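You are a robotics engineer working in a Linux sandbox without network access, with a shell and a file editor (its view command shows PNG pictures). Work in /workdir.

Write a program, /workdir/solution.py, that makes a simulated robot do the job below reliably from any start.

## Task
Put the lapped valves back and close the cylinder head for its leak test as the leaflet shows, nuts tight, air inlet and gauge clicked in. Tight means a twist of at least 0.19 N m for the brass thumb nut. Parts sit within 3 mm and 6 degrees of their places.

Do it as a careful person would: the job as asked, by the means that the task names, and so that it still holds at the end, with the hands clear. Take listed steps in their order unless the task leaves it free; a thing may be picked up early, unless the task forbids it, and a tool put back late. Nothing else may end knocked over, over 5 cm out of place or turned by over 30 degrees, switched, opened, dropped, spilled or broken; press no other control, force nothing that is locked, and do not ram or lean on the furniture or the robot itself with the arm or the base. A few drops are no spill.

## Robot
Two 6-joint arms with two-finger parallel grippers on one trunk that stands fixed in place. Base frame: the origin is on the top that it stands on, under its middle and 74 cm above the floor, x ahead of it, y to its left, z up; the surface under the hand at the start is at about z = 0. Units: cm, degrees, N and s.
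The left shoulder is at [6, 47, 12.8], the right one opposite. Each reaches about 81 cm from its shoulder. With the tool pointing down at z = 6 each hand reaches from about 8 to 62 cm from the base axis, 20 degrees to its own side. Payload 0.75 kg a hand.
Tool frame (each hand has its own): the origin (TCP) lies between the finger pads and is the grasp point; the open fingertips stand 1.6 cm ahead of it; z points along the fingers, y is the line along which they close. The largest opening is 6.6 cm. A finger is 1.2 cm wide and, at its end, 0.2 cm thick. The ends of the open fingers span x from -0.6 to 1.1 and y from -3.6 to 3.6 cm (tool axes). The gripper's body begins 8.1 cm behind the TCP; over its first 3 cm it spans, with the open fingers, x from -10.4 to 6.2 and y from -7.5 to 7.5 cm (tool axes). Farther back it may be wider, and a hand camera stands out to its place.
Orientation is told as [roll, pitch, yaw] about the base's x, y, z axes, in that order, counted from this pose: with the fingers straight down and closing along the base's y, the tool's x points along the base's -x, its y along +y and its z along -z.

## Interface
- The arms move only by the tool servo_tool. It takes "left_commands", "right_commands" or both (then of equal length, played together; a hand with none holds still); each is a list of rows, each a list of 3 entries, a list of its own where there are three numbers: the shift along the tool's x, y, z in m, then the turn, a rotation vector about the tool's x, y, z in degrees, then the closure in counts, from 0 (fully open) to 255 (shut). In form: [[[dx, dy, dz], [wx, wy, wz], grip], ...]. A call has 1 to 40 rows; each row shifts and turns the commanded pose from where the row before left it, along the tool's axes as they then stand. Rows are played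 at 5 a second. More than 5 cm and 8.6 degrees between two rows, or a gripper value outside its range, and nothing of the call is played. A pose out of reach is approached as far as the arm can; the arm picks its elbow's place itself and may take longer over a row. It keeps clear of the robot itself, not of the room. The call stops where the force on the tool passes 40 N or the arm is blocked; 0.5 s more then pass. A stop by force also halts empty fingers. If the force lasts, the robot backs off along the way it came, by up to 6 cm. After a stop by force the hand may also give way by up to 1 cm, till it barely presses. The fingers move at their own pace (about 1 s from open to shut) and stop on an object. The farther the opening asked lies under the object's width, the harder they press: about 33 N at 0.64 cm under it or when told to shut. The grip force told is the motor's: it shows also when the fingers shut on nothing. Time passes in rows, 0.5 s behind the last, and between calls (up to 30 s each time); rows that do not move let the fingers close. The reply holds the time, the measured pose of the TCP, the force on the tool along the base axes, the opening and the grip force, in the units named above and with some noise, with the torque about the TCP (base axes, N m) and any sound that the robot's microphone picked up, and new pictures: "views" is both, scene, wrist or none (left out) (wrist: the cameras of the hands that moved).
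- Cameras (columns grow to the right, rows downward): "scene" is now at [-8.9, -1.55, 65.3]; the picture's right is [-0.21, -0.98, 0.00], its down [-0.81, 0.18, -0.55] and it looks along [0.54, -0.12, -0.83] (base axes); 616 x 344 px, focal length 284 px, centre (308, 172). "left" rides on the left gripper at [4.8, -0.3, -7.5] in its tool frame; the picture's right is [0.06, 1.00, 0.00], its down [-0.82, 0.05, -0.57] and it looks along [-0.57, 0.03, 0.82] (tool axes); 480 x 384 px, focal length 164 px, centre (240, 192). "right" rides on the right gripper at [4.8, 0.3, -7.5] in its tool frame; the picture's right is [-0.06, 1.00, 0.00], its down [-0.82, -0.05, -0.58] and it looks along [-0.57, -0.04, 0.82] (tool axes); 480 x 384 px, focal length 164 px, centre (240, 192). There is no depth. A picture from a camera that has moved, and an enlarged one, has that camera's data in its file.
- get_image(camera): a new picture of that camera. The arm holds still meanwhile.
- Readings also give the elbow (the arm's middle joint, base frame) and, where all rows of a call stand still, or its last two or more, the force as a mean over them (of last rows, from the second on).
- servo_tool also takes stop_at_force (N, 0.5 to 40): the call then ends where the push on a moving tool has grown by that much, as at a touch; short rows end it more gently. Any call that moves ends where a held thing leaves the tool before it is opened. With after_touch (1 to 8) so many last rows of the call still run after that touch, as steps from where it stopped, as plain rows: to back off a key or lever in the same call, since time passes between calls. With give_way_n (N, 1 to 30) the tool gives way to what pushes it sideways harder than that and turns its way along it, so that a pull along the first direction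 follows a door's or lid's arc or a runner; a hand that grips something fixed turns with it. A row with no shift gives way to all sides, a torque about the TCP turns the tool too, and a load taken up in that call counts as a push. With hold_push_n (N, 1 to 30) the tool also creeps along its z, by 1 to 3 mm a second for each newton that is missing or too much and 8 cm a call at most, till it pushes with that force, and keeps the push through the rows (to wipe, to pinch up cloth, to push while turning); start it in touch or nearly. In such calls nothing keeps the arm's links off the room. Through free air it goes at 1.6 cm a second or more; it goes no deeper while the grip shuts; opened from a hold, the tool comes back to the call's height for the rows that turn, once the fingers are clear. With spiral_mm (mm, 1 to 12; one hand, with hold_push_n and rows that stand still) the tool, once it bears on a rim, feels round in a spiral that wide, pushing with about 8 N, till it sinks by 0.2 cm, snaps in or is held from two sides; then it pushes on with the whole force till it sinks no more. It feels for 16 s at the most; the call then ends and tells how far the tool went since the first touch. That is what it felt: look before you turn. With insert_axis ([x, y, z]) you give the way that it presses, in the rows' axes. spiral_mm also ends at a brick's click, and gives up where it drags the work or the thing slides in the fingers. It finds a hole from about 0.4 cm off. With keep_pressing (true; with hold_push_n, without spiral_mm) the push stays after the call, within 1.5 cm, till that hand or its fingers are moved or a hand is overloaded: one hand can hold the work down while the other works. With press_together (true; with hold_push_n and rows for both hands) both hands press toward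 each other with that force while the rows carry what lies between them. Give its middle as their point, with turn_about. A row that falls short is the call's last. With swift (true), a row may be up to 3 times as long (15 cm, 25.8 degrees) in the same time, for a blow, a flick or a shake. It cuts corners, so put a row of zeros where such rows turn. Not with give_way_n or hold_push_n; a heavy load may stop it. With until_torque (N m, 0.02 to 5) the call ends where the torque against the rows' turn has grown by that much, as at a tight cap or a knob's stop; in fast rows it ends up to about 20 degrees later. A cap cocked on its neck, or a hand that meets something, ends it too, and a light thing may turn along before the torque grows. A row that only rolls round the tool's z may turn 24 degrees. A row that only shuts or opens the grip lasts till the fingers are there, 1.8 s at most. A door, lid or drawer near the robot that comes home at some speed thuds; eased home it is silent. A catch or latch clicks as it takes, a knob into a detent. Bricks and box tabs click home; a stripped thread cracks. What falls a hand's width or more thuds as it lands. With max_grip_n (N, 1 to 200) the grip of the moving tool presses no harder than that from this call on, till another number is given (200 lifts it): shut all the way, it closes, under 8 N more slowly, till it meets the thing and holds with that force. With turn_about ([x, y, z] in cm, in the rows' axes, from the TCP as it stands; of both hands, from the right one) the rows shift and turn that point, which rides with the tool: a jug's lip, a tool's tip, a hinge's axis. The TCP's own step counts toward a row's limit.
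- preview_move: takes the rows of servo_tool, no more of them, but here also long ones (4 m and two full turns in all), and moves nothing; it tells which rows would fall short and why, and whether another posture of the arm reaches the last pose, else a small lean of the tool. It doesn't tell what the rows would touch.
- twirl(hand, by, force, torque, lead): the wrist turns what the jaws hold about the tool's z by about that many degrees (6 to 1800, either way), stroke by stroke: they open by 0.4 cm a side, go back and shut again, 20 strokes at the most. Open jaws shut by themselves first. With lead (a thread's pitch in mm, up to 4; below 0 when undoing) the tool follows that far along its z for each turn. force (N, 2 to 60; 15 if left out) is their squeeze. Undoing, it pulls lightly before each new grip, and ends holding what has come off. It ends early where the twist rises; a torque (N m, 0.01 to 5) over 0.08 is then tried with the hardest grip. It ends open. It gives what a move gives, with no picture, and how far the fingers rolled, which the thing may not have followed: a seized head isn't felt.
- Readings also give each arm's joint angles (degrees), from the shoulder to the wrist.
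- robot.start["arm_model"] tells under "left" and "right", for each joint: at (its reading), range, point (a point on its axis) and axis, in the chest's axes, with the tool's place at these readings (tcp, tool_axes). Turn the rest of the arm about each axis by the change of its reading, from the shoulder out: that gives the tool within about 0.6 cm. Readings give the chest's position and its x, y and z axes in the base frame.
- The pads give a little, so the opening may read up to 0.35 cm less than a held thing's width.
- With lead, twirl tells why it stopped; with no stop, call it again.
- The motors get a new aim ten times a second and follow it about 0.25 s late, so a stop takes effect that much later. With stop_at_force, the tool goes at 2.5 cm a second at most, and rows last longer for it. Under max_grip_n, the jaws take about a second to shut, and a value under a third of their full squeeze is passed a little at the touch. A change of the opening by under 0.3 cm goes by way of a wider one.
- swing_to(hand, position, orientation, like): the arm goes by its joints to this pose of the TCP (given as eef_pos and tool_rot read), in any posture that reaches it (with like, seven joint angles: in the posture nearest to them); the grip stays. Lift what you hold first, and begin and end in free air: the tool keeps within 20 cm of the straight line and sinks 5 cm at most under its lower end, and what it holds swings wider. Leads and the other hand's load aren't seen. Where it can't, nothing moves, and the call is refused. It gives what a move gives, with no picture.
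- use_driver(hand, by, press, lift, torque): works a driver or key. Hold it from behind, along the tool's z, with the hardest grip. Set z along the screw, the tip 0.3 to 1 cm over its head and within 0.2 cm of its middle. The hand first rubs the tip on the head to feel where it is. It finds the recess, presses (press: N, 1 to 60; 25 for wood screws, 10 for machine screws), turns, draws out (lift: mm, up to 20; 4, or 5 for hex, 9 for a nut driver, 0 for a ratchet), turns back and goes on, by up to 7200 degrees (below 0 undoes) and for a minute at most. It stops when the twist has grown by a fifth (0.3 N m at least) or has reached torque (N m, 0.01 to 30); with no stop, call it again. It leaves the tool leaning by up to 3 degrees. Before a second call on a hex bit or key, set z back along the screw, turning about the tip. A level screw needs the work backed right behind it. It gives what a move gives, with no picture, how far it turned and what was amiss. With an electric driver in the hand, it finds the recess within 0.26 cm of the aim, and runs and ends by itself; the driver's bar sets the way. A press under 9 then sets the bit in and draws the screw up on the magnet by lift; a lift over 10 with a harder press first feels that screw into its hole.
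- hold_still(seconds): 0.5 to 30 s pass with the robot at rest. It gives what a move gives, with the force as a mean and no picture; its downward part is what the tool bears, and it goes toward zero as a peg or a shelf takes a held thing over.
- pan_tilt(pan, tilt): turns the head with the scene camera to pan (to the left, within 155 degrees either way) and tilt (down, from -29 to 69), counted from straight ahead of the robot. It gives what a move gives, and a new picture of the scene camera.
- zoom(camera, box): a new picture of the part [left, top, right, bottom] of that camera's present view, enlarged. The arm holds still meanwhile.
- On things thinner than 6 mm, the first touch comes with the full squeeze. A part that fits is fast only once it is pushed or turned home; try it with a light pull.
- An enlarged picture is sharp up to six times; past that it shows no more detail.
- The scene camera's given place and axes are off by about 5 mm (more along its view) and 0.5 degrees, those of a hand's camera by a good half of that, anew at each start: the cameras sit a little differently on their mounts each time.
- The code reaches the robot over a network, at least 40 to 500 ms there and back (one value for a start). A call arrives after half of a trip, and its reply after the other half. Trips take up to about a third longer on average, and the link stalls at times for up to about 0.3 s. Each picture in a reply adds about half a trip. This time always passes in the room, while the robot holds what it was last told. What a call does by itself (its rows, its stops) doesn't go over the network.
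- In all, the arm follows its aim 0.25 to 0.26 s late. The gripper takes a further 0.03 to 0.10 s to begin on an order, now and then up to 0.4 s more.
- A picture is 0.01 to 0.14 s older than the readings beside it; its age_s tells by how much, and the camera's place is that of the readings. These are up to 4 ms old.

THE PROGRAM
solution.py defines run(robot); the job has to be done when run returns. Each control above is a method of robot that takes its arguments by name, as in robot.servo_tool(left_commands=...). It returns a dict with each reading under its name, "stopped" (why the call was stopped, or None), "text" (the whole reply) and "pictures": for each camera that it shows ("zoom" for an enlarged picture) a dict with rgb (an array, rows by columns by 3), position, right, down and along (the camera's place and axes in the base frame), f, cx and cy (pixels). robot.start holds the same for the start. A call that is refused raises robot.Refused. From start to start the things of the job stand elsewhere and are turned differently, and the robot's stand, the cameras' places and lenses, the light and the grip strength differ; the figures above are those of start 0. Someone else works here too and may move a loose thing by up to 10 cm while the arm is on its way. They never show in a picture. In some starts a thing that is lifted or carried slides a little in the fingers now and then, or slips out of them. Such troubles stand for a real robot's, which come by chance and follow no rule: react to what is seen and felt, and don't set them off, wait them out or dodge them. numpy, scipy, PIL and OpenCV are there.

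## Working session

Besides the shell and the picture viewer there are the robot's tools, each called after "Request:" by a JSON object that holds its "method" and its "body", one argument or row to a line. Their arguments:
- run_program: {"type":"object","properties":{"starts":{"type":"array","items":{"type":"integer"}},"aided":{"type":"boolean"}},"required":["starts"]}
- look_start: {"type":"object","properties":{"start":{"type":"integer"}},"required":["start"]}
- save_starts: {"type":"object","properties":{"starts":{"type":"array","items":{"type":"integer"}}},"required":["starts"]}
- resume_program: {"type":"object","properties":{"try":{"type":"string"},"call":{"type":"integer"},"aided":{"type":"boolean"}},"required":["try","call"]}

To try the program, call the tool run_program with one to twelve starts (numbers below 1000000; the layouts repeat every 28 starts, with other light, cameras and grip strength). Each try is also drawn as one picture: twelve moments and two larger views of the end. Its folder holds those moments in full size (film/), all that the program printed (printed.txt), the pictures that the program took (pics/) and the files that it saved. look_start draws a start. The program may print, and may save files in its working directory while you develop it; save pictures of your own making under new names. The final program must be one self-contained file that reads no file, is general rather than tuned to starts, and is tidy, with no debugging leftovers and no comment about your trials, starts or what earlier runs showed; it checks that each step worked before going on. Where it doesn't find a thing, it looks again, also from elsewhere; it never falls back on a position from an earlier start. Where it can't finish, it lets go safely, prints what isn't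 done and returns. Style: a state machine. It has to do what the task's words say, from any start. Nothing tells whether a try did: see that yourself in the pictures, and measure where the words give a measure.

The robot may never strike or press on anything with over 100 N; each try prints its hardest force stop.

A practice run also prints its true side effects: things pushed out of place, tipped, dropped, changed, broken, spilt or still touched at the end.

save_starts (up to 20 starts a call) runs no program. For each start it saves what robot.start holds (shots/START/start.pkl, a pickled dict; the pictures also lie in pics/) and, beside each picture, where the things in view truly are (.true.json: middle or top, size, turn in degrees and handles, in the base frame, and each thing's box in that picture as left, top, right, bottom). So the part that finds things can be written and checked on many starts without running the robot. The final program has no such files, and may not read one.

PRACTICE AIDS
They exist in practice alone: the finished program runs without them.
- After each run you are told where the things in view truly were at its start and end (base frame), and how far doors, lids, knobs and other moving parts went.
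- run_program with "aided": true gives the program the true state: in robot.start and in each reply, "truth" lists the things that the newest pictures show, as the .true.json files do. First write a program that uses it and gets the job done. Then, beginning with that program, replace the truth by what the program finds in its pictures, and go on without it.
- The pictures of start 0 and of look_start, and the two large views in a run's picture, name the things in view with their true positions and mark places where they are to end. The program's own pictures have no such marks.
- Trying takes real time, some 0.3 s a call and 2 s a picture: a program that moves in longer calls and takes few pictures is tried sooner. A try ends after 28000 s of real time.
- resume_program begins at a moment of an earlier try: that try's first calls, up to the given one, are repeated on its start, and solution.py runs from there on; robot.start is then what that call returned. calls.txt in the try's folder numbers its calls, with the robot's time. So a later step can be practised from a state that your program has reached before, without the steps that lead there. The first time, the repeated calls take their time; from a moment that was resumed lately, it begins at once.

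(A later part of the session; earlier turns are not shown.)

```bash
cd /workdir && cat src/70_find.py src/75_close.py
```

```text
# --------------------------------------------------------------------------------------------
# Finding things
# --------------------------------------------------------------------------------------------

SEAL_REST, CLEAR_CONTRAST = 1.2, 11.0
PROPPED_TILTS = {GAUGES: [28, 120, 152], INLETS: [55, 125], NUTS: [60, 120]}


def resting(thing, slide, lift, tip, swing=8):
    """Stiffness for a thing that may slide and swing on the bench."""
    return leeway((slide, slide, lift), (tip, tip, swing), pose(thing.kind.middle, thing.pose[:3, :3].T))


def turned(thing, rotation):
    """The thing's pose, turned about its middle."""
    return pose(thing.middle, rotation) @ shifted(thing.pose, -thing.middle)


def balanced(view, white):
    """Hue, saturation and value, with the camera's colour cast taken out."""
    if None not in view.tints:
        rgb = cv2.GaussianBlur(view.rgb / white.astype(np.float32), (0, 0), 1.0)
        view.tints[None] = cv2.split(cv2.cvtColor(rgb, cv2.COLOR_RGB2HSV))
    return view.tints[None]


def tint_map(view, white, tints):
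    """How well each pixel has one of these tints, in hundredths."""
    for tint in set(tints) - set(view.tints):
        hue, saturation, value = balanced(view, white)
        slack = functools.reduce(np.minimum, [
            (tint.spread - np.abs(wrap(hue - tint.hue))) / 6 + (tint.spread >= 180),
            (saturation - tint.saturation[0]) / 0.12, (tint.saturation[1] - saturation) / 0.12,
            (value - tint.value[0]) / 0.2, (tint.value[1] - value) / 0.2])
        view.tints[tint] = (100 * np.clip(slack + 0.5, 0, 1)).astype(np.uint8) * (view.hidden == 0)
    return functools.reduce(np.maximum, [view.tints[tint] for tint in tints])


def contrast(view, thing):
    """How far a thing's colours differ from those beside it, on the side where they differ least.

    It is small for a mere piece of the bench's own lines and strips, since those go on.
    """
    points, axes = apply(thing.pose, thing.kind.inside), thing.pose[:2, [0, 2]].T
    here, footprint = view.project(points), view.on_plane(view.project(thing.corners), thing.middle[2])
    differences = []
    for way in map(level, heading(max(axes, key=np.linalg.norm)) + np.arange(0, 360, 45)):
        there = view.project(points + way * (np.ptp(footprint @ way) + 0.3))
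        both = view.shows(here) & view.shows(there)
        if both.sum() > 8:
            differences.append(np.linalg.norm(view.lookup(view.lab, here[both]) - view.lookup(view.lab, there[both]), axis=1).mean())
    return min(differences, default=CLEAR_CONTRAST)


def likeness(view, white, thing):
    """From 0 to 1: how much of a thing the view takes in, and shows in the right colours and standing out."""
    eye, colours = apply(thing.into, view.eye), []
    for points, on_skin, tints in thing.kind.patches:
        pixels = view.project(apply(thing.pose, points))
        shown = view.shows(pixels) & ~(on_skin & thing.kind.shape.blocks(points, eye))
        if shown.sum() > 2:
            colours.append(view.lookup(tint_map(view, white, tints), pixels[shown]).mean() / 100)
    pixels = view.project(apply(thing.pose, thing.kind.inside))
    factors = [0.3 + min(colours, default=0), view.shows(pixels).mean() / 0.75, contrast(view, thing) / CLEAR_CONTRAST]
    if thing.kind is DOWELS and 45 < thing.tilt < 135:
        glint = np.ptp(np.percentile(view.lookup(balanced(view, white)[2], pixels), [10, 90]))
        factors.append(0.25 + glint / 0.6)
    return float(np.prod(np.minimum(factors, 1)))


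def find_head(views):
    """The head's pose as these views from one place show it, or None."""
    view = mosaic(views, (10, 50, -55, 20), DECK_HEIGHT, 11)
    anywhere = (view.hidden[::2, ::2] == 0).astype(np.float32)
    found = matches(view, view.response(3, 2), anywhere, DECKS, pose([0, 0, DECK_HEIGHT]), range(-45, 46, 5))
    fits = [fit(HEAD, placed, [view], leeway((1, 1, 0.01), (0.01, 0.01, 8)), (6, 4, 3, 3, 2, 2))
            for _, placed in sorted(found, key=lambda match: -match[0])[:6]]
    head, share = max(fits, key=lambda result: result[1], default=(None, 0))
    return head if share > 0.42 else None


def leaflet_feet(view, white):
    """For places along the bench, how far ahead the leaflets stand there."""
    _, saturation, value = balanced(view, white)
    x = view.on_plane(np.c_[np.zeros(view.size[1]), np.arange(view.size[1])], 0)[:, 0]
    y = view.on_plane(np.c_[np.arange(view.size[0]), np.zeros(view.size[0])], 0)[:, 1]
    paper = ((value > 1.15) & (saturation < 0.22) & (x[:, None] > 42)).astype(np.uint8)
    _, labels, boxes, _ = cv2.connectedComponentsWithStats(cv2.morphologyEx(paper, cv2.MORPH_OPEN, np.ones((3, 3))))
    sheets = (boxes[:, cv2.CC_STAT_WIDTH] > 14 * DENSITY)[labels] & (labels > 0)
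    feet = np.where(sheets, x[:, None], LEAFLET_FOOT).min(0)
    feet = ndimage.minimum_filter1d(ndimage.median_filter(feet, 10 * DENSITY), 4 * DENSITY)
    return y[::-DENSITY], np.minimum(feet[::-DENSITY], LEAFLET_FOOT)


def set_on_boards(thing, eye, boards):
    """Move a thing that was taken to lie on the bench top along the line of sight, onto any board under it."""
    foot = thing.middle * [1, 1, 0]
    ray = foot + (eye - foot) * np.arange(0, 3.5, 0.1)[:, None] / eye[2]
    hit = np.any([board.distance(ray) < 0.05 for board in boards] + [ray[:, 2] == 0], 0)
    thing.move_to(shifted(thing.pose, ray[hit][-1] - foot))


def in_sight(thing, view, bench):
    inside = apply(thing.pose, thing.kind.inside)
    return bench.possible(inside).mean() > 0.8 and bench.hides(inside, view.eye).mean() < 0.35


def sightings(view, white, kind, bench):
    """Things of a kind that a mosaic may show, each with its merit."""
    big = kind.radius > 5
    edges = view.response(4 if big else 2, 2)
    tinted = tint_map(view, white, [tint for _, _, tints in kind.patches for tint in tints])
    tinted = cv2.dilate(tinted, np.ones((3, 3)))[::2, ::2] / np.float32(100)
    step = np.degrees((0.85 if big else 0.55) / kind.radius)
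    fallen = kind in PARTS and bench.near_loss(view.on_plane(view.size / 2, 0), 28)
    for tilt in list(kind.tilts) + PROPPED_TILTS.get(kind, []) * int(fallen):
        straight = tilt in (0, 180)
        headings = [0] if kind.round and straight else np.arange(*((0, 360) if kind.grips else (-45, 45)), step)
        posture = shifted(kind.lying(tilt), EZ * SEAL_REST * (kind is SEALS))
        found = sorted(matches(view, edges, tinted, kind, posture, headings), key=lambda match: -match[0])
        things = (Thing(kind, placed, score) for score, placed in found)
        for thing in itertools.islice((t for t in things if kind in BOARDS or in_sight(t, view, bench)), 2 * kind.count + 4):
            set_on_boards(thing, view.eye, bench.supports() if kind in PARTS and kind is not SEALS else [])
            height = thing.middle[2]
            stiffness = resting(thing, 1.0 if big else 0.6, 1.5 if big else 0.03, 6 if fallen and big or not straight else 0.3)
            placed, share = fit(kind.shape, thing.pose, [view], stiffness, (7, 5, 4, 3, 2, 2) if big else (5, 3, 3, 2, 2))
            if not big and 0.2 < share < 0.6:
                placed, share = max((placed, share), locate(kind.shape, [placed], [view], stiffness, 1.0, 2), key=lambda f: f[1])
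            thing.move_to(placed)
            thing.merit = (share + thing.merit) / 2 if kind in BOARDS else share
            in_view = view.shows(view.project(surround(thing.corners, 0.3))).mean() if kind in PARTS else 1
            thing.merit *= likeness(view, white, thing) * thing.belief * min(in_view + 0.15, 1)
            thing.move_to(shifted(placed, view.on_plane(view.project(thing.middle), height) - thing.middle))
            yield thing


def detect(view, white, kinds, bench, least):
    """The things of these kinds that a mosaic shows; no two of them share their pixels."""
    clutter, taken = np.zeros_like(view.hidden), np.zeros_like(view.hidden)
    for hull in (hull for board in bench.supports() for hull in board.hulls()):
        if np.ptp(hull[:, 2]) > 1 and np.ptp(hull[:, :2], axis=0).max() < 3:
            view.cover(clutter, hull, 3)
    seen, things = [thing for kind in kinds for thing in sightings(view, white, kind, bench)], []
    for thing in seen:
        thing.merit *= 1 - 0.6 * view.lookup(clutter, view.project(apply(thing.pose, thing.kind.inside))).mean()
        thing.merit *= 0.7 ** sum(map(thing.matches, bench.mistakes))
        if thing.kind is DOWELS and thing.usual_tilt and bench.near_loss(thing.middle):
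            thing.merit *= 1.35
    for thing in sorted(seen, key=lambda t: -t.merit / max(t.belief, 1) * t.kind.radius ** (0.3 * (t.kind in PARTS))):
        room = sum(other.kind is thing.kind for other in things) < thing.kind.count + (thing.kind in PARTS)
        if room and thing.merit > least and view.lookup(taken, view.project(apply(thing.pose, thing.kind.inside))).mean() < 0.4:
            things.append(thing)
            for hull in thing.hulls():
                view.cover(taken, hull, 2)
    return things


def hide_known(view, bench):
    """Leave out of a mosaic what is so high on the head or the robot that no part can be in front of it."""
    for hull in (hull for thing in bench.fixed() + ROBOT_BODIES for hull in thing.hulls()):
        if hull[:, 2].max() > TALLEST_PART:
            view.hide(np.clip(hull, [-np.inf, -np.inf, TALLEST_PART], [np.inf, np.inf, view.eye[2] - 3]), 1)


def shown(view, bench, points):
    return view.shows(view.project(points)) & ~bench.hides(points, view.eye)


def take_in(bench, view, white, near):
    """Enter the parts that a mosaic shows, and lower the doubt about what it has shown."""
    found = detect(view, white, [kind for kind in PARTS if bench.missing(kind)], bench, 0.3)
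    for old in list(bench.loose):
        rivals = [new for new in found if np.linalg.norm((new.middle - old.middle)[:2]) < 2.0]
        in_full = shown(view, bench, old.corners).all()
        if any(new.merit > (0.6 if in_full else 0.9) * old.merit for new in rivals):
            bench.loose.remove(old)
        else:
            found = [new for new in found if new not in rivals]
            old.merit *= 0.6 if in_full else 1
    covered = shown(view, bench, bench.spots.reshape(-1, 3)).reshape(bench.doubt.shape)
    bench.doubt *= np.where(ndimage.binary_erosion(covered, np.ones((3, 3)), border_value=1), 0.12, np.where(covered, 0.55, 1))
    for thing in found:
        thing.near = near
        bench.suspect(thing.middle, 5, 0.6 * (thing.merit < 0.45 and not near))
    bench.loose += found
    bench.name_valves()


def survey_scene(robot, bench, pan, tilt):
    """Look over the whole bench with the scene camera. Returns whether the head was found."""
    lens = robot.pan_tilt(pan=pan, tilt=tilt)["pictures"]["scene"]
    camera = camera_pose(lens)
    views = [View(robot.zoom(camera="scene", box=[float(edge) for edge in part])["pictures"]["zoom"], camera)
             for part in tiles(lens, camera, WORK_AREA, 0, DENSITY + 1)]
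    bench.head = find_head(views)
    if bench.head is None:
        return False
    view = mosaic(views, WORK_AREA, 0)
    white = np.median(deck_colours(view, bench.head, HEAD), 0)
    hide_known(view, bench)
    bench.leaflets = leaflet_feet(view, white)
    bench.boards = detect(view, white, BOARDS, bench, 0.4)
    take_in(bench, view, white, False)
    return True


def look_over(hand, bench, spot, dice):
    """Look at the bench round a spot from steeply above, with a hand's camera."""
    obstacles, spots = bench.obstacles(), bench.spots.reshape(-1, 3)
    close = np.linalg.norm(spots - spot, axis=1) < 11
    weights, options = bench.doubt.ravel()[close] * bench.possible(spots[close]) + 1e-6, []
    bench.doubt[close.reshape(bench.doubt.shape)] *= 0.6
    for distance in (27, 33):
        for q, sight in camera_postures(hand, spot, distance, [-0.12, 0, 1], (0, 12, 25, 40), 45):
            unseen = np.average(bench.hides(spots[close], spot - distance * sight), weights=weights)
            options.append((angle_between(sight, -EZ) / 30 + 3 * unseen + distance / 15 + abs(q[3]) / 100
                            + abs(q[5] - hand.q[5]) / 400 + dice.uniform(0, 0.4), q))
    q = next((q for _, q in sorted(options, key=lambda option: option[0])
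              if obstacles.arm_clearance(hand, q, FULL_GAP) > 2.4), None)
    if q is not None:
        hand.grip = 0
        hand.follow(route(hand, q, obstacles))
        see_bench(hand, bench, spot)


def see_bench(hand, bench, spot):
    view = mosaic([snapshot(hand, ring(spot, 12, pitch=3)[0])], (spot[0] - 19, spot[0] + 19, spot[1] - 19, spot[1] + 19), 0)
    hide_known(view, bench)
    take_in(bench, view, hand.white, True)
# --------------------------------------------------------------------------------------------
# Close looks: at a part before it is taken, at a part in the fingers, and at the head
# --------------------------------------------------------------------------------------------

PRESENT = 0.32


def straightened(thing):
    """The thing's pose, tipped to the nearest of the tilts at which it rests on a level top."""
    tilt, axis = np.radians(thing.usual_tilt), thing.pose[:3, 2]
    return turned(thing, turn_between(axis, level(heading(axis)) * np.sin(tilt) + EZ * np.cos(tilt)))


def dropped(thing, bench):
    """The pose in which the thing would come to rest on what is under it."""
    kind, placed = thing.kind, straightened(thing)
    if thing.usual_tilt in (0, 180):
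        return shifted(placed, EZ * (bench.support(thing.middle) - apply(placed, kind.corners)[:, 2].min()))
    along = np.linspace(0.02, kind.shape.heights[-1] - 0.02, 18)
    least = kind.shape.radius(along) + [bench.support(point) for point in apply(placed, np.outer(along, EZ))]
    slope = min(np.arange(-0.5, 0.5, 0.01), key=lambda slope: (least - slope * (along - kind.centre[2])).max())
    axis = placed[:3, 2]
    placed = turned(Thing(kind, placed), turn_between(axis, level(heading(axis)) + slope * EZ))
    return shifted(placed, EZ * (least - apply(placed, np.outer(along, EZ))[:, 2]).max())


def settle(thing, views, bench):
    """Fit a thing again: at rest on its support, straight but higher or lower, or anyhow; the first is likeliest.

    Returns the merit of the fit.
    """
    kind, view, fits = thing.kind, views[-1], []
    for belief, guess, lift, tip in [(1, dropped(thing, bench), 0.12, 0.6), (0.92, straightened(thing), 0.6, 0.6),
                                     (0.84, thing.pose, 0.6, 6)]:
        middle = apply(guess, kind.middle)
        guess = shifted(guess, view.on_plane(view.project(thing.middle), middle[2]) - middle)
        placed, share = locate(kind.shape, [guess], views, resting(thing, 1, lift, tip), 0.35, 2)
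        fits.append((belief * share * (0.5 if apply(placed, kind.corners)[:, 2].min() < -0.25 else 1), placed))
    merit, placed = max(fits, key=lambda entry: entry[0])
    thing.move_to(placed)
    return merit


def end_for_end(thing):
    """The pose of a turned part with its ends changed over."""
    placed = thing.pose @ pose(thing.kind.middle, turn(180 * EX)) @ pose(-thing.kind.middle)
    return shifted(placed, (apply(thing.pose, thing.kind.centre) - apply(placed, thing.kind.centre)) * [1, 1, 0])


def close_fits(thing, view, bench):
    """Fits of a thing seen from afar to a close view, from the poses that it might truly have."""
    kind, across = thing.kind, unit(np.cross(EZ, thing.pose[:3, 2]))
    if min(thing.tilt, 180 - thing.tilt) < 18:
        starts = [(straightened(thing), [EZ * swing for swing in ((0,) if kind.round else (0, -5, 5))], 0.6, 2)]
        if kind is not DOWELS and bench.near_loss(thing.middle):
            tips = [level(way) * (18 if kind.round else 9) for way in range(0, 360, 60)]
            starts += [(shifted(thing.pose, EZ * lift), [0 * EZ] + tips, 1.0, 8) for lift in (0, 1)]
    else:
        starts = [(dropped(thing, bench), [EZ * swing for swing in (0, -7, 7)], 0.15, 1),
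                  (thing.pose, [EZ * swing + across * tip for swing in (0, -7, 7) for tip in (0, -10, 10)], 0.6, 6)]
    for placed, turns, lift, tip in starts:
        seen = Thing(kind, placed, near=True)
        guesses = [turned(seen, turn(vector)) for vector in turns]
        seen.move_to(locate(kind.shape, guesses, [view], resting(seen, 2.0, lift, tip), 2.0, 4)[0])
        seen.merit = thing.merit * settle(seen, [view], bench)
        yield seen


def see_part(hand, bench, thing):
    """Look at a loose part from some way off. Returns the view and the part as it truly lies, or None for it.

    The more often it has been sighted here, the less it takes to believe it.
    """
    view = snapshot(hand, surround(thing.corners, 2.0))
    kinds = [kind for kind in VALVES if bench.missing(kind)] if thing.kind in VALVES else [thing.kind]
    options = [Thing(kind, thing.pose) for kind in kinds]
    if 180 in thing.kind.tilts:
        options.append(Thing(thing.kind, end_for_end(thing), 0.8 if thing.tilt < 135 else 1))
    fits = [seen for option in options for seen in close_fits(option, view, bench)]
    for seen in fits:
        seen.merit *= likeness(view, hand.white, seen) ** 0.5
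    best = max(fits, key=lambda seen: seen.merit)
    return view, best if best.merit > PRESENT * 0.8 ** sum(map(thing.matches, bench.mistakes)) else None


def see_part_again(hand, bench, thing, first_view):
    """Look at a part from just above it. Returns whether it is still there."""
    view = snapshot(hand, surround(thing.corners, 0.7))
    placed, share = locate(thing.kind.shape, [thing.pose], [view], resting(thing, 0.3, 0.15, 2, 3), 0.4, 2)
    if share < PRESENT - 0.05:
        return False
    thing.move_to(placed)
    settle(thing, [first_view, view], bench)
    return True


def borne_out(shape, placed, view):
    """How many of a placed shape's edge points the view shows."""
    offsets, weights, _ = edge_terms(shape, placed, view, 2)
    return float(weights @ np.exp(-(offsets / 1.5) ** 2))


def see_load(hand, load, hold):
    """Measure how a part sits in the fingers: as before, slid down, shifted or swung. Returns the share of edges found.

    Seen from its end, a short turned part looks alike in many poses, so a change must show the more clearly.
    """
    kind, shape = load.kind, load.kind.shape
    view = snapshot(hand, surround(apply(hand.tool @ load.pose, kind.corners), 1.0))
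    guess, frame = hand.tool @ load.pose, pose(hold.centre, load.pose[:3, :3].T)
    play, stubby = 6 if kind in VALVES else 1, kind.round and kind not in VALVES

    def swung(*turns):
        return [guess @ frame @ pose(rotation=turn(w)) @ inverse(frame) for w in turns]

    def best(guesses, slide, swing, radius):
        return locate(shape, guesses, [view], leeway((slide, 0.1, slide), (play, swing, play), frame), radius, 4)

    alike = [guess] + (swung((0, 8, 0), (0, -8, 0), (5, 0, 5), (-5, 0, -5)) if kind in VALVES else [])
    down = unit(hand.tool[:3, 1] * hand.tool[2, 1] - EZ)
    placed, share = best(alike, 0.08, 2 * play, 0.4)
    rivals = [(best([shifted(p, down * d) for p in alike for d in (0.35, 0.7, 1.05)], 0.08, 2 * play, 0.25), 0.05, 1.25),
              (best(alike, 0.5, 2 * play, 1.2), 0.15 if stubby else 0.08, 1.15),
              (best(swung(*[(0, way * angle, 0) for angle in (8, 18, 30, 45, 60) for way in (1, -1)]), 0.4, 8, 0.8),
               *((0.2, 1.6) if stubby else (0.06, 1.1)))]
    for (other, other_share), gain, ratio in rivals:
        if other_share > share + gain and borne_out(shape, other, view) > ratio * borne_out(shape, placed, view):
            placed, share = other, other_share
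    if share > PRESENT - 0.1:
        load.move_to(inverse(hand.tool) @ placed)
    return share


def see_head(hand, bench, screen):
    """The view and the head's pose as the hand sees it now; screen is a thing that hides some of it."""
    view = snapshot(hand, surround(apply(bench.head, DECK.piece[0]), 0.5))
    shape = Group([bench.assembly()], [(screen.kind.shape, inverse(bench.head) @ screen.pose)])
    head, share = locate(shape, [bench.head], [view], leeway(0.2, 0.4), 0.4, 2)
    return view, head if share > PRESENT else bench.head


def step_aside(hand, bench, angle):
    """Open the fingers and take the camera outward, at this angle to its own side, to see the head aslant."""
    obstacles, outward = bench.obstacles(), heading(hand.tool[:3, 0])
    tools = [shifted(hand.tool, 1.2 * EZ + 4.5 * level(outward + angle + more)) for more in (0, 45, -45, 180)]
    for tool in tools:
        q = hand.joints_for(tool)
        if joint_margin(q) > 4 and all(obstacles.arm_clearance(hand, p, hand.gap + 1.5) > 0.3 for p in between(hand.q, q, 1.5)[1:]):
            hand.grip = counts(hand.gap + 1.5)
            hand.line(tool)
            return


def see_fitted(hand, bench, kind, place, highest):
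    """Look for a part at or above its place in the head's frame. Returns its pose there and the share of edges found."""
    view, head = see_head(hand, bench, Thing(kind, bench.head @ place))
    fits = []
    for height in np.arange(0, highest, 0.3):
        guess = shifted(place, EZ * height)
        shape = Group([kind.shape], [(bench.assembly(), inverse(guess))])
        placed, share = fit(shape, head @ guess, [view], leeway((0.08, 0.08, 0.15), 1.0), (5, 4, 3, 2, 2))
        fits.append((share + 0.08 * (height == 0), inverse(head) @ placed, share))
    return max(fits, key=lambda entry: entry[0])[1:]
```

```bash
cd /workdir && cat src/50_kinds.py src/20_arm.py; cat dev/s4.py
```

```text
# --------------------------------------------------------------------------------------------
# Kinds of things and the ways to hold them
# --------------------------------------------------------------------------------------------

MOST_TILT = 57


class Hold:
    """A grip: the tool's pose in the thing's frame, the width between the pads, and a cost."""

    def __init__(self, centre, rotation, lean, depth, pad, width, cost):
        """The pads meet centre at x = pad, depth cm from their ends; the tool leans from the thing's axis."""
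        self.tool = pose(centre - rotation @ [pad, 0, FINGER_END - depth], rotation)
        self.centre, self.width, self.cost, self.lean, self.depth = centre, width, cost, lean, depth
        self.style = (centre[2], lean, depth, width)


class Kind:
    """A sort of thing.

    colour: the tints it may show; for a thing of several colours, a dict from those to points of its skin.
    tilts: the ways it can lie on the bench, each with how readily such a sighting is believed.
    grips: (centre, heading of the line between the pads or None for any, width, cost).
    depths: how far the fingers may reach past a grip's centre, the best first.
    end_grip: for a grip along its axis, the height of its centre, the width, and how far off the axis it is.
    """

    def __init__(self, name, shape, colour=None, tilts=None, count=1, grips=(), depths=(), end_grip=None):
        self.name, self.shape, self.tilts, self.count = name, shape, tilts or {0: 1}, count
        self.grips, self.depths, self.end_grip = grips, depths, end_grip
        self.round = isinstance(shape, Lathe)
        self.corners = np.vstack(shape.hulls())
        self.middle = (self.corners.min(0) + self.corners.max(0)) / 2
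        self.radius = float(np.linalg.norm(self.corners - self.middle, axis=1).max())
        cloud = np.random.default_rng(0).uniform(self.corners.min(0), self.corners.max(0), (3000, 3))
        depth = shape.distance(cloud)
        self.inside, self.centre = cloud[depth < -0.08][:24], cloud[depth < 0].mean(0)
        self.skin = np.vstack([self.corners, cloud[np.abs(depth + 0.04) < 0.08][:int(25 * self.radius)]])
        several = isinstance(colour, dict)
        self.patches = [(points, several, tints) for tints, points in (colour if several else {colour: self.inside}).items()]

    def lying(self, tilt):
        """Its pose on the bench at this tilt, with its middle over the origin."""
        rotation = turn(EY * tilt)
        lowest = (self.corners @ rotation.T)[:, 2].min()
        return pose(-(rotation @ self.middle) * [1, 1, 0] - EZ * lowest, rotation)

    def holds(self, placed, leans, pad, grips):
        """The holds that come from above on a thing that lies like this."""
        up = placed[2, :3]
        anyhow = np.arange(0, 360, 15)
        if abs(up[2]) < 0.97:
            anyhow = heading(np.cross(EZ, up)) + np.add.outer((0, 180), (0, -7, 7, -15, 15, -27, 27)).ravel()
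        for centre, across, width, cost in self.grips[:grips]:
            for line, lean in itertools.product(anyhow if across is None else (across, across + 180), leans):
                rotation = turn(EZ * (line - 90)) @ TOOL_DOWN @ turn(EY * lean)
                tilt = angle_between(rotation[:, 2], -up)
                for rank, depth in enumerate(self.depths if tilt < MOST_TILT else ()):
                    extra = 0.4 * rank + (tilt / 50) ** 2 + 3 * (level(line) @ up) ** 2
                    yield Hold(np.array(centre, float), rotation, lean, depth, pad, width, cost + extra)

    def end_holds(self, placed, pad):
        """The holds end to end on a turned part that is on its side, as when it has rolled against something."""
        up = placed[2, :3]
        if self.end_grip is None or abs(up[2]) > 0.5:
            return
        height, width, off_axis = self.end_grip
        for tilt, way, depth in itertools.product(range(-48, 49, 12), (1, -1), (0.3, 0.0)):
            out = level(heading(up) + tilt)
            rotation = np.array([np.cross(out, way * EZ), way * EZ, -out]).T
            yield Hold(off_axis * out + height * EZ, rotation, 90 * way, depth, pad, width, 3 - depth + (tilt / 50) ** 2)


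def axis_grips(*grips):
    return [((0, 0, height), None, width, cost) for height, width, cost in grips]


def hoops(*places):
    return np.vstack([ring([0, 0, height], radius, pitch=0.5)[0] for radius, height in places])


Tint = collections.namedtuple("Tint", "hue spread saturation value", defaults=(0, 180, (-1, 2), (-1, 9)))
STEEL, WOOD = (Tint(saturation=(-1, 0.3)),), (Tint(36, 10, (0.33, 0.6)),)
WHITE, BLACK = (Tint(saturation=(-1, 0.3), value=(0.42, 9)),), (Tint(value=(-1, 0.45)),)
RED, BLUE = (Tint(9, 13, (0.5, 2)),), (Tint(217, 18, (0.38, 2)),)
GLARE = Tint(saturation=(-1, 0.55), value=(1.28, 9))
BRASS, YELLOW = (Tint(38, 13, (0.52, 2)), GLARE), (Tint(43, 11, (0.6, 2)), GLARE)
INLET_FACES = {YELLOW: hoops((0.695, 1.6), (0.695, 2.2), (0.695, 2.8), (0.55, 3.1), (0.57, 1.2))}
GAUGE_FACES = {WHITE: hoops((1.0, 5)), BLACK: hoops((2.085, 4), (1.6, 3.18)), BRASS: hoops((0.64, 1.6), (0.64, 2.2))}

STEM_GRIPS = axis_grips((4.4, 0.49, 0.8), (2.9, 0.49, 1.6), (1.4, 0.49, 2.4))
LARGE, SMALL = (Kind(name, shape, STEEL, {tilt: 1}, 1, axis_grips((6.7, 2 * radius, 0)) + STEM_GRIPS, depths,
                     (6.55, 0.5, radius - 0.3))
                for name, shape, radius, tilt, depths in [("large valve", LARGE_VALVE, 1.245, 81.5, (0.8, 0.55, 0.3)),
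                                                          ("small valve", SMALL_VALVE, 1.045, 83, (0.7, 0.5, 0.3))])
DOWELS = Kind("dowel", DOWEL, STEEL, {0: 1, 90: 1.1}, 2, axis_grips((1.55, 1.2, 0), (1.0, 1.2, 1)), (0.45, 0.3, 0.15),
              (1.0, 2.0, 0))
SEALS = Kind("seal", SEAL, RED, {0: 1}, 1, [((0.2, 4.63, 0.15), 90, 3.93, 0), ((3.63, 0.4, 0.15), 0, 1.95, 0.5),
                                            ((-3.38, 0.4, 0.15), 0, 1.5, 0.8), ((0, -3.43, 0.15), 90, 1.55, 1.5)],
             (0.45, 0.1))
PLATES = Kind("plate", PLATE, BLUE, {0: 1}, 1, [((0.2, 0.6, 2.2), 0, 2.3, 0), ((0.2, 0, 2.2), 90, 5.6, 1.5)], (0.65, 0.3))
NUTS = Kind("thumb nut", NUT, BRASS, {0: 1, 90: 1.2, 180: 0.85}, 4, axis_grips((2.6, 2.4, 0), (0.9, 1.7, 1.5)),
            (0.55, 0.3), (1.6, 3.2, 0))
INLETS = Kind("air inlet", INLET, INLET_FACES, {0: 1, 90: 1.2, 180: 0.8}, 1, axis_grips((2.4, 1.39, 0)), (0.7, 0.45, 0.25),
              (2.15, 4.3, 0))
GAUGES = Kind("gauge", GAUGE, GAUGE_FACES, {0: 1, 62: 1.2, 90: 1.2, 180: 1.15}, 1,
              axis_grips((4.05, 4.2, 0), (2.2, 1.35, 1.5)), (0.8, 0.4), (2.5, 5.0, 0))
VALVES, PLUGS = (LARGE, SMALL), (INLETS, GAUGES)
PARTS = [LARGE, SMALL, DOWELS, SEALS, PLATES, NUTS, INLETS, GAUGES]
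BOARDS = [Kind("nut board", NUT_BOARD, WOOD), Kind("valve block", VALVE_BLOCK, WOOD),
          Kind("roller board", ROLLER_BOARD, WOOD), Kind("bulb board", BULB_BOARD, WOOD)]
DECKS, CASTINGS, STUDS_KIND = Kind("deck", HEAD), Kind("cylinder head", CASTING), Kind("stud", STUD)
ARM_BASES, SHOULDER_KIND = Kind("arm base", ARM_BASE), Kind("shoulder", SHOULDER_BODY)
MASTS, MAST_FEET, BASE_PLATES = Kind("mast", MAST), Kind("mast foot", MAST_FOOT), Kind("base plate", BASE_PLATE)


class Thing:
    """A thing of some kind somewhere. Its merit tells how sure that is; near, if a hand has seen it."""

    def __init__(self, kind, placed, merit=1.0, near=False):
        self.kind, self.merit, self.near, self.fumbles = kind, merit, near, 0
        self.move_to(placed)

    def move_to(self, placed):
        self.pose, self.into, self.middle = placed, inverse(placed), apply(placed, self.kind.middle)

    @property
    def tilt(self):
        return angle_between(self.pose[:3, 2], EZ)

    @property
    def usual_tilt(self):
        return min(self.kind.tilts, key=lambda tilt: abs(tilt - self.tilt))

    @property
    def belief(self):
        return self.kind.tilts[self.usual_tilt]

    def matches(self, other):
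        """Whether the two are of a kind and lie alike."""
        axis = 2 if self.kind.round else 0
        return (self.kind is other.kind and np.linalg.norm(self.middle - other.middle) < 1.5
                and angle_between(self.pose[:3, axis], other.pose[:3, axis]) < 25)

    @property
    def corners(self):
        return apply(self.pose, self.kind.corners)

    def distance(self, points):
        return self.kind.shape.distance(apply(self.into, points))

    def hulls(self):
        return [apply(self.pose, hull) for hull in self.kind.shape.hulls()]
# --------------------------------------------------------------------------------------------
# The arms
# --------------------------------------------------------------------------------------------

SHOULDERS = {"left": np.array([6.0, 47.0, 12.8]), "right": np.array([6.0, -47.0, 12.8])}
MOUNTS = {"left": pose([4.752, -0.277, -7.449], turn([-28.081, -26.451, 83.616])),
          "right": pose([4.745, 0.293, -7.526], turn([-26.878, -28.518, 90.198]))}
UPPER_ARM, FOREARM, WRIST_TO_TCP = np.array([6.0, 0.0, 30.0]), 30.0, 19.974
JOINT_RANGE = np.array([[-170, -100, 14, -170, 12, -170], [170, 66, 172, 170, 122, 170]], float)
FULL_GAP = 6.6


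def forward(side, q):
    """Tool pose for the six joint angles."""
    upper = turn(EZ * q[0]) @ turn(EY * q[1])
    fore = upper @ turn(EY * q[2])
    tool = fore @ turn(EZ * q[3]) @ turn(EY * q[4]) @ turn(EZ * q[5])
    return pose(SHOULDERS[side] + upper @ UPPER_ARM + fore[:, 2] * FOREARM + tool[:, 2] * WRIST_TO_TCP, tool)


def backward(side, tool):
    """Joint angles for a tool pose; a wrist out of reach gives the stretched arm."""
    wrist = tool[:3, 3] - tool[:3, 2] * WRIST_TO_TCP - SHOULDERS[side]
    out, upper = np.hypot(wrist[0], wrist[1]), np.linalg.norm(UPPER_ARM)
    bend = np.arccos(np.clip((wrist @ wrist - upper ** 2 - FOREARM ** 2) / (2 * upper * FOREARM), -1, 1))
    lean = np.arctan2(out, wrist[2]) - np.arctan2(FOREARM * np.sin(bend), upper + FOREARM * np.cos(bend))
    crook = np.arctan2(UPPER_ARM[0], UPPER_ARM[2])
    q = np.degrees([np.arctan2(wrist[1], wrist[0]), lean - crook, bend + crook])
    m = (turn(EZ * q[0]) @ turn(EY * (q[1] + q[2]))).T @ tool[:3, :3]
    return np.r_[q, np.degrees([np.arctan2(m[1, 2], m[0, 2]), np.arccos(np.clip(m[2, 2], -1, 1)),
                                np.arctan2(m[2, 1], -m[2, 0])])]


def overhang(q):
    """How far the wrist stands out from the shoulder's upright axis, on which the arm has no heading."""
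    return (turn(EY * q[1]) @ UPPER_ARM)[0] + FOREARM * np.sin(np.radians(q[1] + q[2]))


def joint_margin(q):
    """Degrees left to the nearest limit; below 0 the pose is out of reach."""
    return float(min((q - JOINT_RANGE[0]).min(), (JOINT_RANGE[1] - q).min(), 3 * (overhang(q) - 6)))


def counts(gap):
    """The grip value for an opening."""
    return int(np.clip(round(255 * (1 - gap / FULL_GAP) + 2), 0, 255)) if gap < FULL_GAP else 0


def read_pose(reply, side):
    rotation = Rotation.from_euler("xyz", reply[side + "_tool_rot"], degrees=True).as_matrix()
    return pose(reply[side + "_eef_pos"], rotation @ TOOL_DOWN)


class Interrupted(Exception):
    """A move was stopped or fell short."""


class Hand:
    """One arm. Poses are true ones: the readings are corrected by what calibration has found.

    Each joint sticks till its command leads by a certain lag, which is added to the commands.
    Every move tells a little about three things for each joint: the lag's middle, its half width,
    and where the command itself lies, which is not told and is lost when a move is stopped.
    """

    LAG = np.array([[0.0, -0.7, -0.45, 0.0, 0.0, 0.0], [0.2, 0.6, 0.45, 0.3, 0.25, 0.3]]).T
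    LOADED = np.array([0.1, 1.0, 0.7, 0.2, 0.3, 0.05])

    def __init__(self, robot, side):
        self.robot, self.side = robot, side
        self.errors = np.zeros(19)
        self.grip, self.heard, self.white, self.wariness = 0, "", None, 0.0
        self.reply = robot.start
        self.q = backward(side, read_pose(robot.start, side))
        self.lag = self.LAG.copy()
        self.command = self.q + self.lag[:, 0]
        self.doubt = np.array([np.diag([0.2 * load, 0.5 * width, width]) ** 2 for load, width in zip(self.LOADED, self.LAG[:, 1])])
        self.way, self.run_up = np.zeros(6), np.zeros(6)

    def true_joints(self, q, errors=None):
        errors = self.errors if errors is None else errors
        upper, fore = np.sin(np.radians([q[1] + 11.3, q[1] + q[2]]))
        tool = np.sin(np.radians(q[1] + q[2] + q[4]))
        sag = np.array([0, errors[6] * upper + errors[7] * fore, errors[8] * fore, 0, errors[9] * tool, 0])
        return q + errors[:6] + sag

    def links(self, q):
        """Points along the upper arm and the forearm."""
        q = self.true_joints(q)
        upper = turn(EZ * q[0]) @ turn(EY * q[1])
        shoulder = SHOULDERS[self.side] + self.errors[16:]
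        elbow = shoulder + upper @ UPPER_ARM
        wrist = elbow + upper @ turn(EY * q[2])[:, 2] * FOREARM
        return np.vstack([np.linspace(shoulder, elbow, 9)[3:], np.linspace(elbow, wrist, 12)])

    def joints_for(self, tool):
        wanted = backward(self.side, shifted(tool, -self.errors[16:]))
        q = wanted
        for _ in range(3):
            q = q + wanted - self.true_joints(q)
        return q

    def mount(self, errors=None):
        return nudged(MOUNTS[self.side], (self.errors if errors is None else errors)[10:16])

    def picture_joints(self, picture):
        return backward(self.side, camera_pose(picture) @ inverse(MOUNTS[self.side]))

    def tool_at(self, q, errors=None):
        errors = self.errors if errors is None else errors
        return shifted(forward(self.side, self.true_joints(q, errors)), errors[16:])

    @property
    def tool(self):
        return self.tool_at(self.q)

    @property
    def gap(self):
        return self.reply[self.side + "_finger_gap"]

    @property
    def force(self):
        return np.array(self.reply[self.side + "_force"])

    @property
    def twist(self):
        """Torque with which the hand turns clockwise, seen from above."""
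        return self.reply[self.side + "_torque"][2]

    def note(self, reply, learn=True):
        q = backward(self.side, read_pose(reply, self.side))
        moved = q - self.q
        self.reply, self.q = reply, q
        travel = np.abs(moved[1:3]).sum()
        self.doubt[:, 0, 0] += self.LOADED ** 2 * ((0.006 * travel) ** 2 + 4e-4)
        self.doubt[:, 2, 2] += min(self.doubt[:, 2, 2].max() * (np.abs(moved[:5]).max() / 120) ** 2, 1.0)
        for j in np.flatnonzero(learn & (self.way != 0) & ((moved * self.way > 0.12) | (self.run_up > 2.5))):
            h = np.array([1.0, self.way[j], -1.0])
            surprise = self.command[j] - q[j] - h[:2] @ self.lag[j]
            spread = h @ self.doubt[j] @ h + 0.1 ** 2
            gain = self.doubt[j] @ h / (spread * max(1.0, abs(surprise) / (3 * np.sqrt(spread))))
            self.lag[j] += gain[:2] * surprise
            self.command[j] += gain[2] * surprise
            self.doubt[j] -= np.outer(gain, h @ self.doubt[j])
        self.run_up = np.zeros(6)

    def lose_track(self):
        """After a call that moved the command by itself, take it to lie where the arm rests."""
        middle, width = self.lag.T
        reset = "now the measured one" in self.reply["text"]
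        self.command = self.q + (np.clip(0, middle - width, middle + width) if reset else middle)
        self.doubt[:, 2, 2] += np.array([0.7, 0.7, 0.7, 1.0, 1.0, 3.0]) ** 2
        self.way = np.zeros(6)

    def send(self, rows, command, learn, **options):
        """Play rows that take the command to these joint angles."""
        reply = self.robot.servo_tool(**{self.side + "_commands": rows}, **options)
        short = "out of reach" in reply["text"]
        self.command = command.copy()
        self.heard += reply["text"].partition("heard:")[2].partition("\n")[0]
        self.note(reply, learn and not (short or reply["stopped"]))
        if short or reply["stopped"]:
            missed = np.linalg.norm(difference(forward(self.side, self.q), forward(self.side, command - self.lag[:, 0]))[:3])
            self.lose_track()
            if reply["stopped"] or missed > 1.0:
                raise Interrupted(reply["stopped"] or "out of reach")

    def play(self, commands, learn=True):
        """Send joint commands as rows."""
        rows, reached = [], [self.command]
        for q in commands:
            start = reached[-1]
            step = difference(forward(self.side, start), forward(self.side, q))
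            parts = int(max(np.linalg.norm(step[:3]) / 4.5, np.linalg.norm(step[3:]) / 7.8)) + 1
            for here in np.linspace(start, q, parts + 1)[1:]:
                step = difference(forward(self.side, reached[-1]), forward(self.side, here))
                rows.append([(step[:3] / 100).tolist(), step[3:].tolist(), self.grip])
                reached.append(here)
        for first in range(0, len(rows), 40):
            self.send(rows[first:first + 40], reached[min(first + 40, len(rows))], learn and first + 40 >= len(rows))

    def roll(self, angle, gap, learn=False, **options):
        """Set the fingers, then turn the last joint alone."""
        self.grip, count = counts(gap), int(abs(angle) / 23.9) + 1
        rows = [[[0, 0, 0], [0, 0, float(part)], self.grip] for part in [0] + [angle / count] * count]
        self.way = np.eye(6)[5] * np.sign(angle)
        self.send(rows, self.command + np.eye(6)[5] * angle, learn, **options)

    def follow(self, path, **options):
        """Follow joint angles, leading each joint by its lag in the way that it has to go."""
        commands, before, lead = [], self.q, self.command - self.q
        self.way, self.run_up = np.zeros(6), np.zeros(6)
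        for q in path:
            going = np.abs(q - before) > 0.05
            self.run_up = np.where(going, self.run_up * (self.way == np.sign(q - before)) + np.abs(q - before), self.run_up)
            self.way = np.where(going, np.sign(q - before), self.way)
            lead = np.where(going, self.lag[:, 0] + self.way * self.lag[:, 1], lead)
            before = np.where(going, q, before)
            commands.append(before + lead)
        self.play(commands, **options)

    def line(self, target, speed=2.5, **options):
        """Move straight to a pose, by so many cm a row."""
        start = self.tool
        step = difference(start, target)
        count = int(max(np.linalg.norm(step[:3]) / speed, np.linalg.norm(step[3:]) / (2.5 * speed))) + 1
        self.follow([self.joints_for(nudged(start, step * k / count)) for k in range(1, count + 1)], **options)

    def reach(self, target, within, speed=2.5):
        """Move straight to a pose, and correct till the TCP is near enough to it."""
        for _ in range(3):
            self.line(target, speed)
            error = difference(self.tool, target)
            if np.linalg.norm(error[:3]) < within and np.linalg.norm(error[3:]) < 6 * within:
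                break

    def slopes(self, point):
        """How far a point of the tool goes for a degree of each joint."""
        here = apply(self.tool, point)
        return np.array([apply(self.tool_at(self.q + 0.1 * step), point) - here for step in np.eye(6)]).T / 0.1

    def inch(self, change, **options):
        """Turn some joints a little; the others are left to stick where they are."""
        way = np.sign(change)
        fresh = self.q + change + self.lag[:, 0] + 0.85 * way * self.lag[:, 1]
        onward = self.command + change
        command = np.where(way == 0, self.command, np.where(way == self.way, onward, fresh))
        self.way = np.where(way == 0, self.way, way)
        self.play([command], **options)

    def trim(self, point, goal, within):
        """Bring a point of the tool to where the shoulder alone will sink it to a goal.

        The joints move in jerks of about a millimetre, so it may take several tries.
        """
        way_down = self.slopes(point)[:, 1]
        onto_level = np.c_[np.eye(2), -way_down[:2] / way_down[2]]
        for _ in range(10):
            error = onto_level @ (goal - apply(self.tool, point))
            if np.linalg.norm(error) <= within:
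                break
            slopes = onto_level @ self.slopes(point)
            joints = next((c for c in ([0, 4], [0, 2]) if np.linalg.svd(slopes[:, c])[1][-1] > 0.17), [0, 2])
            change = np.zeros(6)
            change[joints] = np.linalg.lstsq(slopes[:, joints], error, rcond=0.05)[0]
            self.inch(change * (np.abs(change) * np.linalg.norm(slopes, axis=0) > 0.55 * within))

    def sink(self, point, depth):
        """Lower a point of the tool by the shoulder alone, which leaves the other joints as trimmed."""
        self.inch(np.eye(6)[1] * -depth / self.slopes(point)[2, 1], learn=False)

    def set_gap(self, gap):
        self.grip = counts(gap)
        self.play([self.command], learn=False)
# why no plan: s4.py run kind x y
from recl import *
import sys,collections
run,kn=sys.argv[1],sys.argv[2]; at=np.array(sys.argv[3:5],float)
R=load_rec(run); kind=KN[kn]
for r in R:
    if r['fn']!='choose' or not r['todo'][0].startswith(kn): continue
    b,hands=args_of(r)
    ts=[t for t in b.loose if t.kind is kind and np.linalg.norm(t.middle[:2]-at)<1.5]
    if ts: break
t=ts[0]; seat=[s for s in SEATS if s.kind is kind][0]; ob=b.obstacles(t)
print('thing',t.middle,'tilt',t.tilt,'head',heading(t.pose[:3,2]),'merit',t.merit,'cand',t in b.candidates(kind),'head',b.head[:3,3])
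print('near',[(o.kind.name,o.middle.round(1),round(float(o.distance(t.corners).min()),1),round(o.merit,2)) for o in ob.things if o.distance(t.corners).min()<5])
t0=time.time(); p=plan_for(hands,t,seat,b); print('plan',p and (p.cost,p.seat.name,p.hold.lean),time.time()-t0)
st=bench_seat(b,kind,pose())
res=[]
for h in st.holds(t):
    c=take_cost(hands[0],t,h,ob); res.append((c,h.lean,h.depth,h.centre[2],round(angle_between((t.pose@h.tool)[:3,2],-EZ))))
res.sort(); print(len(res),sum(r[0]<BARRED for r in res),'feasible leans',sorted({(r[1]) for r in res if r[0]<BARRED})); print(np.array(res[:4]))
```

```bash
cd /workdir && cat dev/recl.py dev/s2.py && ls runs 2>/dev/null | tail -12; cd dev; (python3 s4.py 033_start184 "air inlet" 16.8 -27.1; python3 s4.py 033_start179 "air inlet" 53.8 -21.1) 2>&1 | cut -c1-400
```

```text
# loader for rec.pkl of runs >= 030
from lib import *
import pickle
KN={k.name:k for k in PARTS+BOARDS+[DECKS,CASTINGS]}
def load_rec(run):
    f=open(glob.glob('/workdir/runs/%s*/rec.pkl'%run)[0],'rb')
    try: return pickle.load(f)
    except Exception:
        f.seek(0); u=pickle._Unpickler(f)
        try: u.load()
        except Exception: pass
        return [x for s in u.metastack+[u.stack] for x in s if isinstance(x,dict) and 'fn' in x]
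START=pickle.load(open('/workdir/shots/0/start.pkl','rb'))
class Replay:
    start=START
    def __init__(s,pics): s.pics=list(pics)
    def zoom(s,**k):
        p=dict(s.pics.pop(0)); p['rgb']=cv2.imdecode(p['rgb'],-1); return {'pictures':{'zoom':p}}
def des(x,pics=()):
    if isinstance(x,list): return [des(v,pics) for v in x]
    if not isinstance(x,tuple): return x
    t=x[0]
    if t=='T': return Thing(KN[x[1]],x[2].copy(),x[3],x[4])
    if t=='K': return KN[x[1]]
    if t=='B':
        b=Bench(); vars(b).update({k:des(v) for k,v in x[1].items()}); b.mistakes=[m for m in b.mistakes if isinstance(m,Thing)]; return b
    if t=='H':
        h=Hand(Replay(pics),x[1]); h.q,h.errors,h.white=x[2].copy(),x[3].copy(),x[5]; h.reply=dict(START); h.reply[x[1]+'_finger_gap']=x[4]; return h
    if t=='O':
        o=Hold.__new__(Hold); vars(o).update(x[1]); return o
    if t=='V':
        return View(dict(rgb=cv2.imdecode(x[1],-1),f=x[3],cx=x[4][0]+.5,cy=x[4][1]+.5),x[5],cv2.imdecode(x[2],-1))
    if t=='U': return tuple(des(v) for v in x[1])
def args_of(r): return des(r['args'],r['pics'])
def runs(*pre): return sorted(os.path.basename(os.path.dirname(f)) for p in pre for f in glob.glob('/workdir/runs/%s*/rec.pkl'%p))
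import os
from recl import *
import sys
run,i,kn=sys.argv[1],int(sys.argv[2]),sys.argv[3]
R=load_rec(run)
if i<0: i=[k for k,r in enumerate(R) if r['fn']=='take_in'][i]
bench,view,white,near=args_of(R[i]); kind=KN[kn]
edges=view.response(2,2)
tinted = tint_map(view, white, [tint for _, _, tints in kind.patches for tint in tints])
tinted = cv2.dilate(tinted, np.ones((3, 3)))[::2, ::2] / np.float32(100)
step=np.degrees(0.55/kind.radius)
for tilt in kind.tilts:
    found=sorted(matches(view,edges,tinted,kind,kind.lying(tilt),np.arange(0,360,step) if tilt not in (0,180) else [0]),key=lambda m:-m[0])
    for sc,pl in found[:5]:
        t=Thing(kind,pl); ins=apply(pl,kind.inside)
        print(tilt,round(sc,2),t.middle.round(1),round(heading(pl[:3,2])),bench.possible(ins).mean().round(2),bench.hides(ins,view.eye).mean().round(2))
for t in sightings(view,white,kind,bench): print(t.middle.round(1),round(t.tilt),round(t.merit,2))
032_start148
032_start150
032_start153
032_start155
033_start168
033_start170
033_start174
033_start177
033_start179
033_start184
033_start187
033_start191
thing [ 16.9  -27.12   0.7 ] tilt 88.02148314922918 head 27.88184838419141 merit 0.42581129047671373 cand True head [ 27.22 -23.89  10.2 ]
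near [('cylinder head', array([ 27.7, -22.4,   5.1]), 2.3, 1.0), ('base plate', array([ 27.2, -22.4,   0.6]), 0.8, 1.0), ('thumb nut', array([ 15.2, -24.6,   1.6]), 1.6, np.float64(0.8)), ('thumb nut', array([  9.7, -25. ,   1.6]), 4.7, np.float64(0.8))]
plan None 10.90657925605774
624 0 feasible leans []
[[  53.    127.5     0.45    2.4    40.  ]
 [  53.01  127.5     0.25    2.4    40.  ]
 [  53.52 -105.      0.25    2.4    23.  ]
 [  53.76 -105.      0.25    2.4    32.  ]]
thing [ 53.86 -21.11   0.69] tilt 91.24926114030605 head 91.35463076967164 merit 0.4248611551376489 cand True head [ 28.38 -15.32  10.2 ]
near [('thumb nut', array([ 50.4, -24.9,   1.6]), 2.4, np.float64(0.72))]
plan None 9.719643592834473
612 0 feasible leans []
[[ 53.   -90.     0.3    2.15  24.  ]
 [ 53.26 -90.     0.     2.15  24.  ]
 [ 53.43  45.     0.7    2.4   52.  ]
 [ 53.76  45.     0.45   2.4   52.  ]]
```

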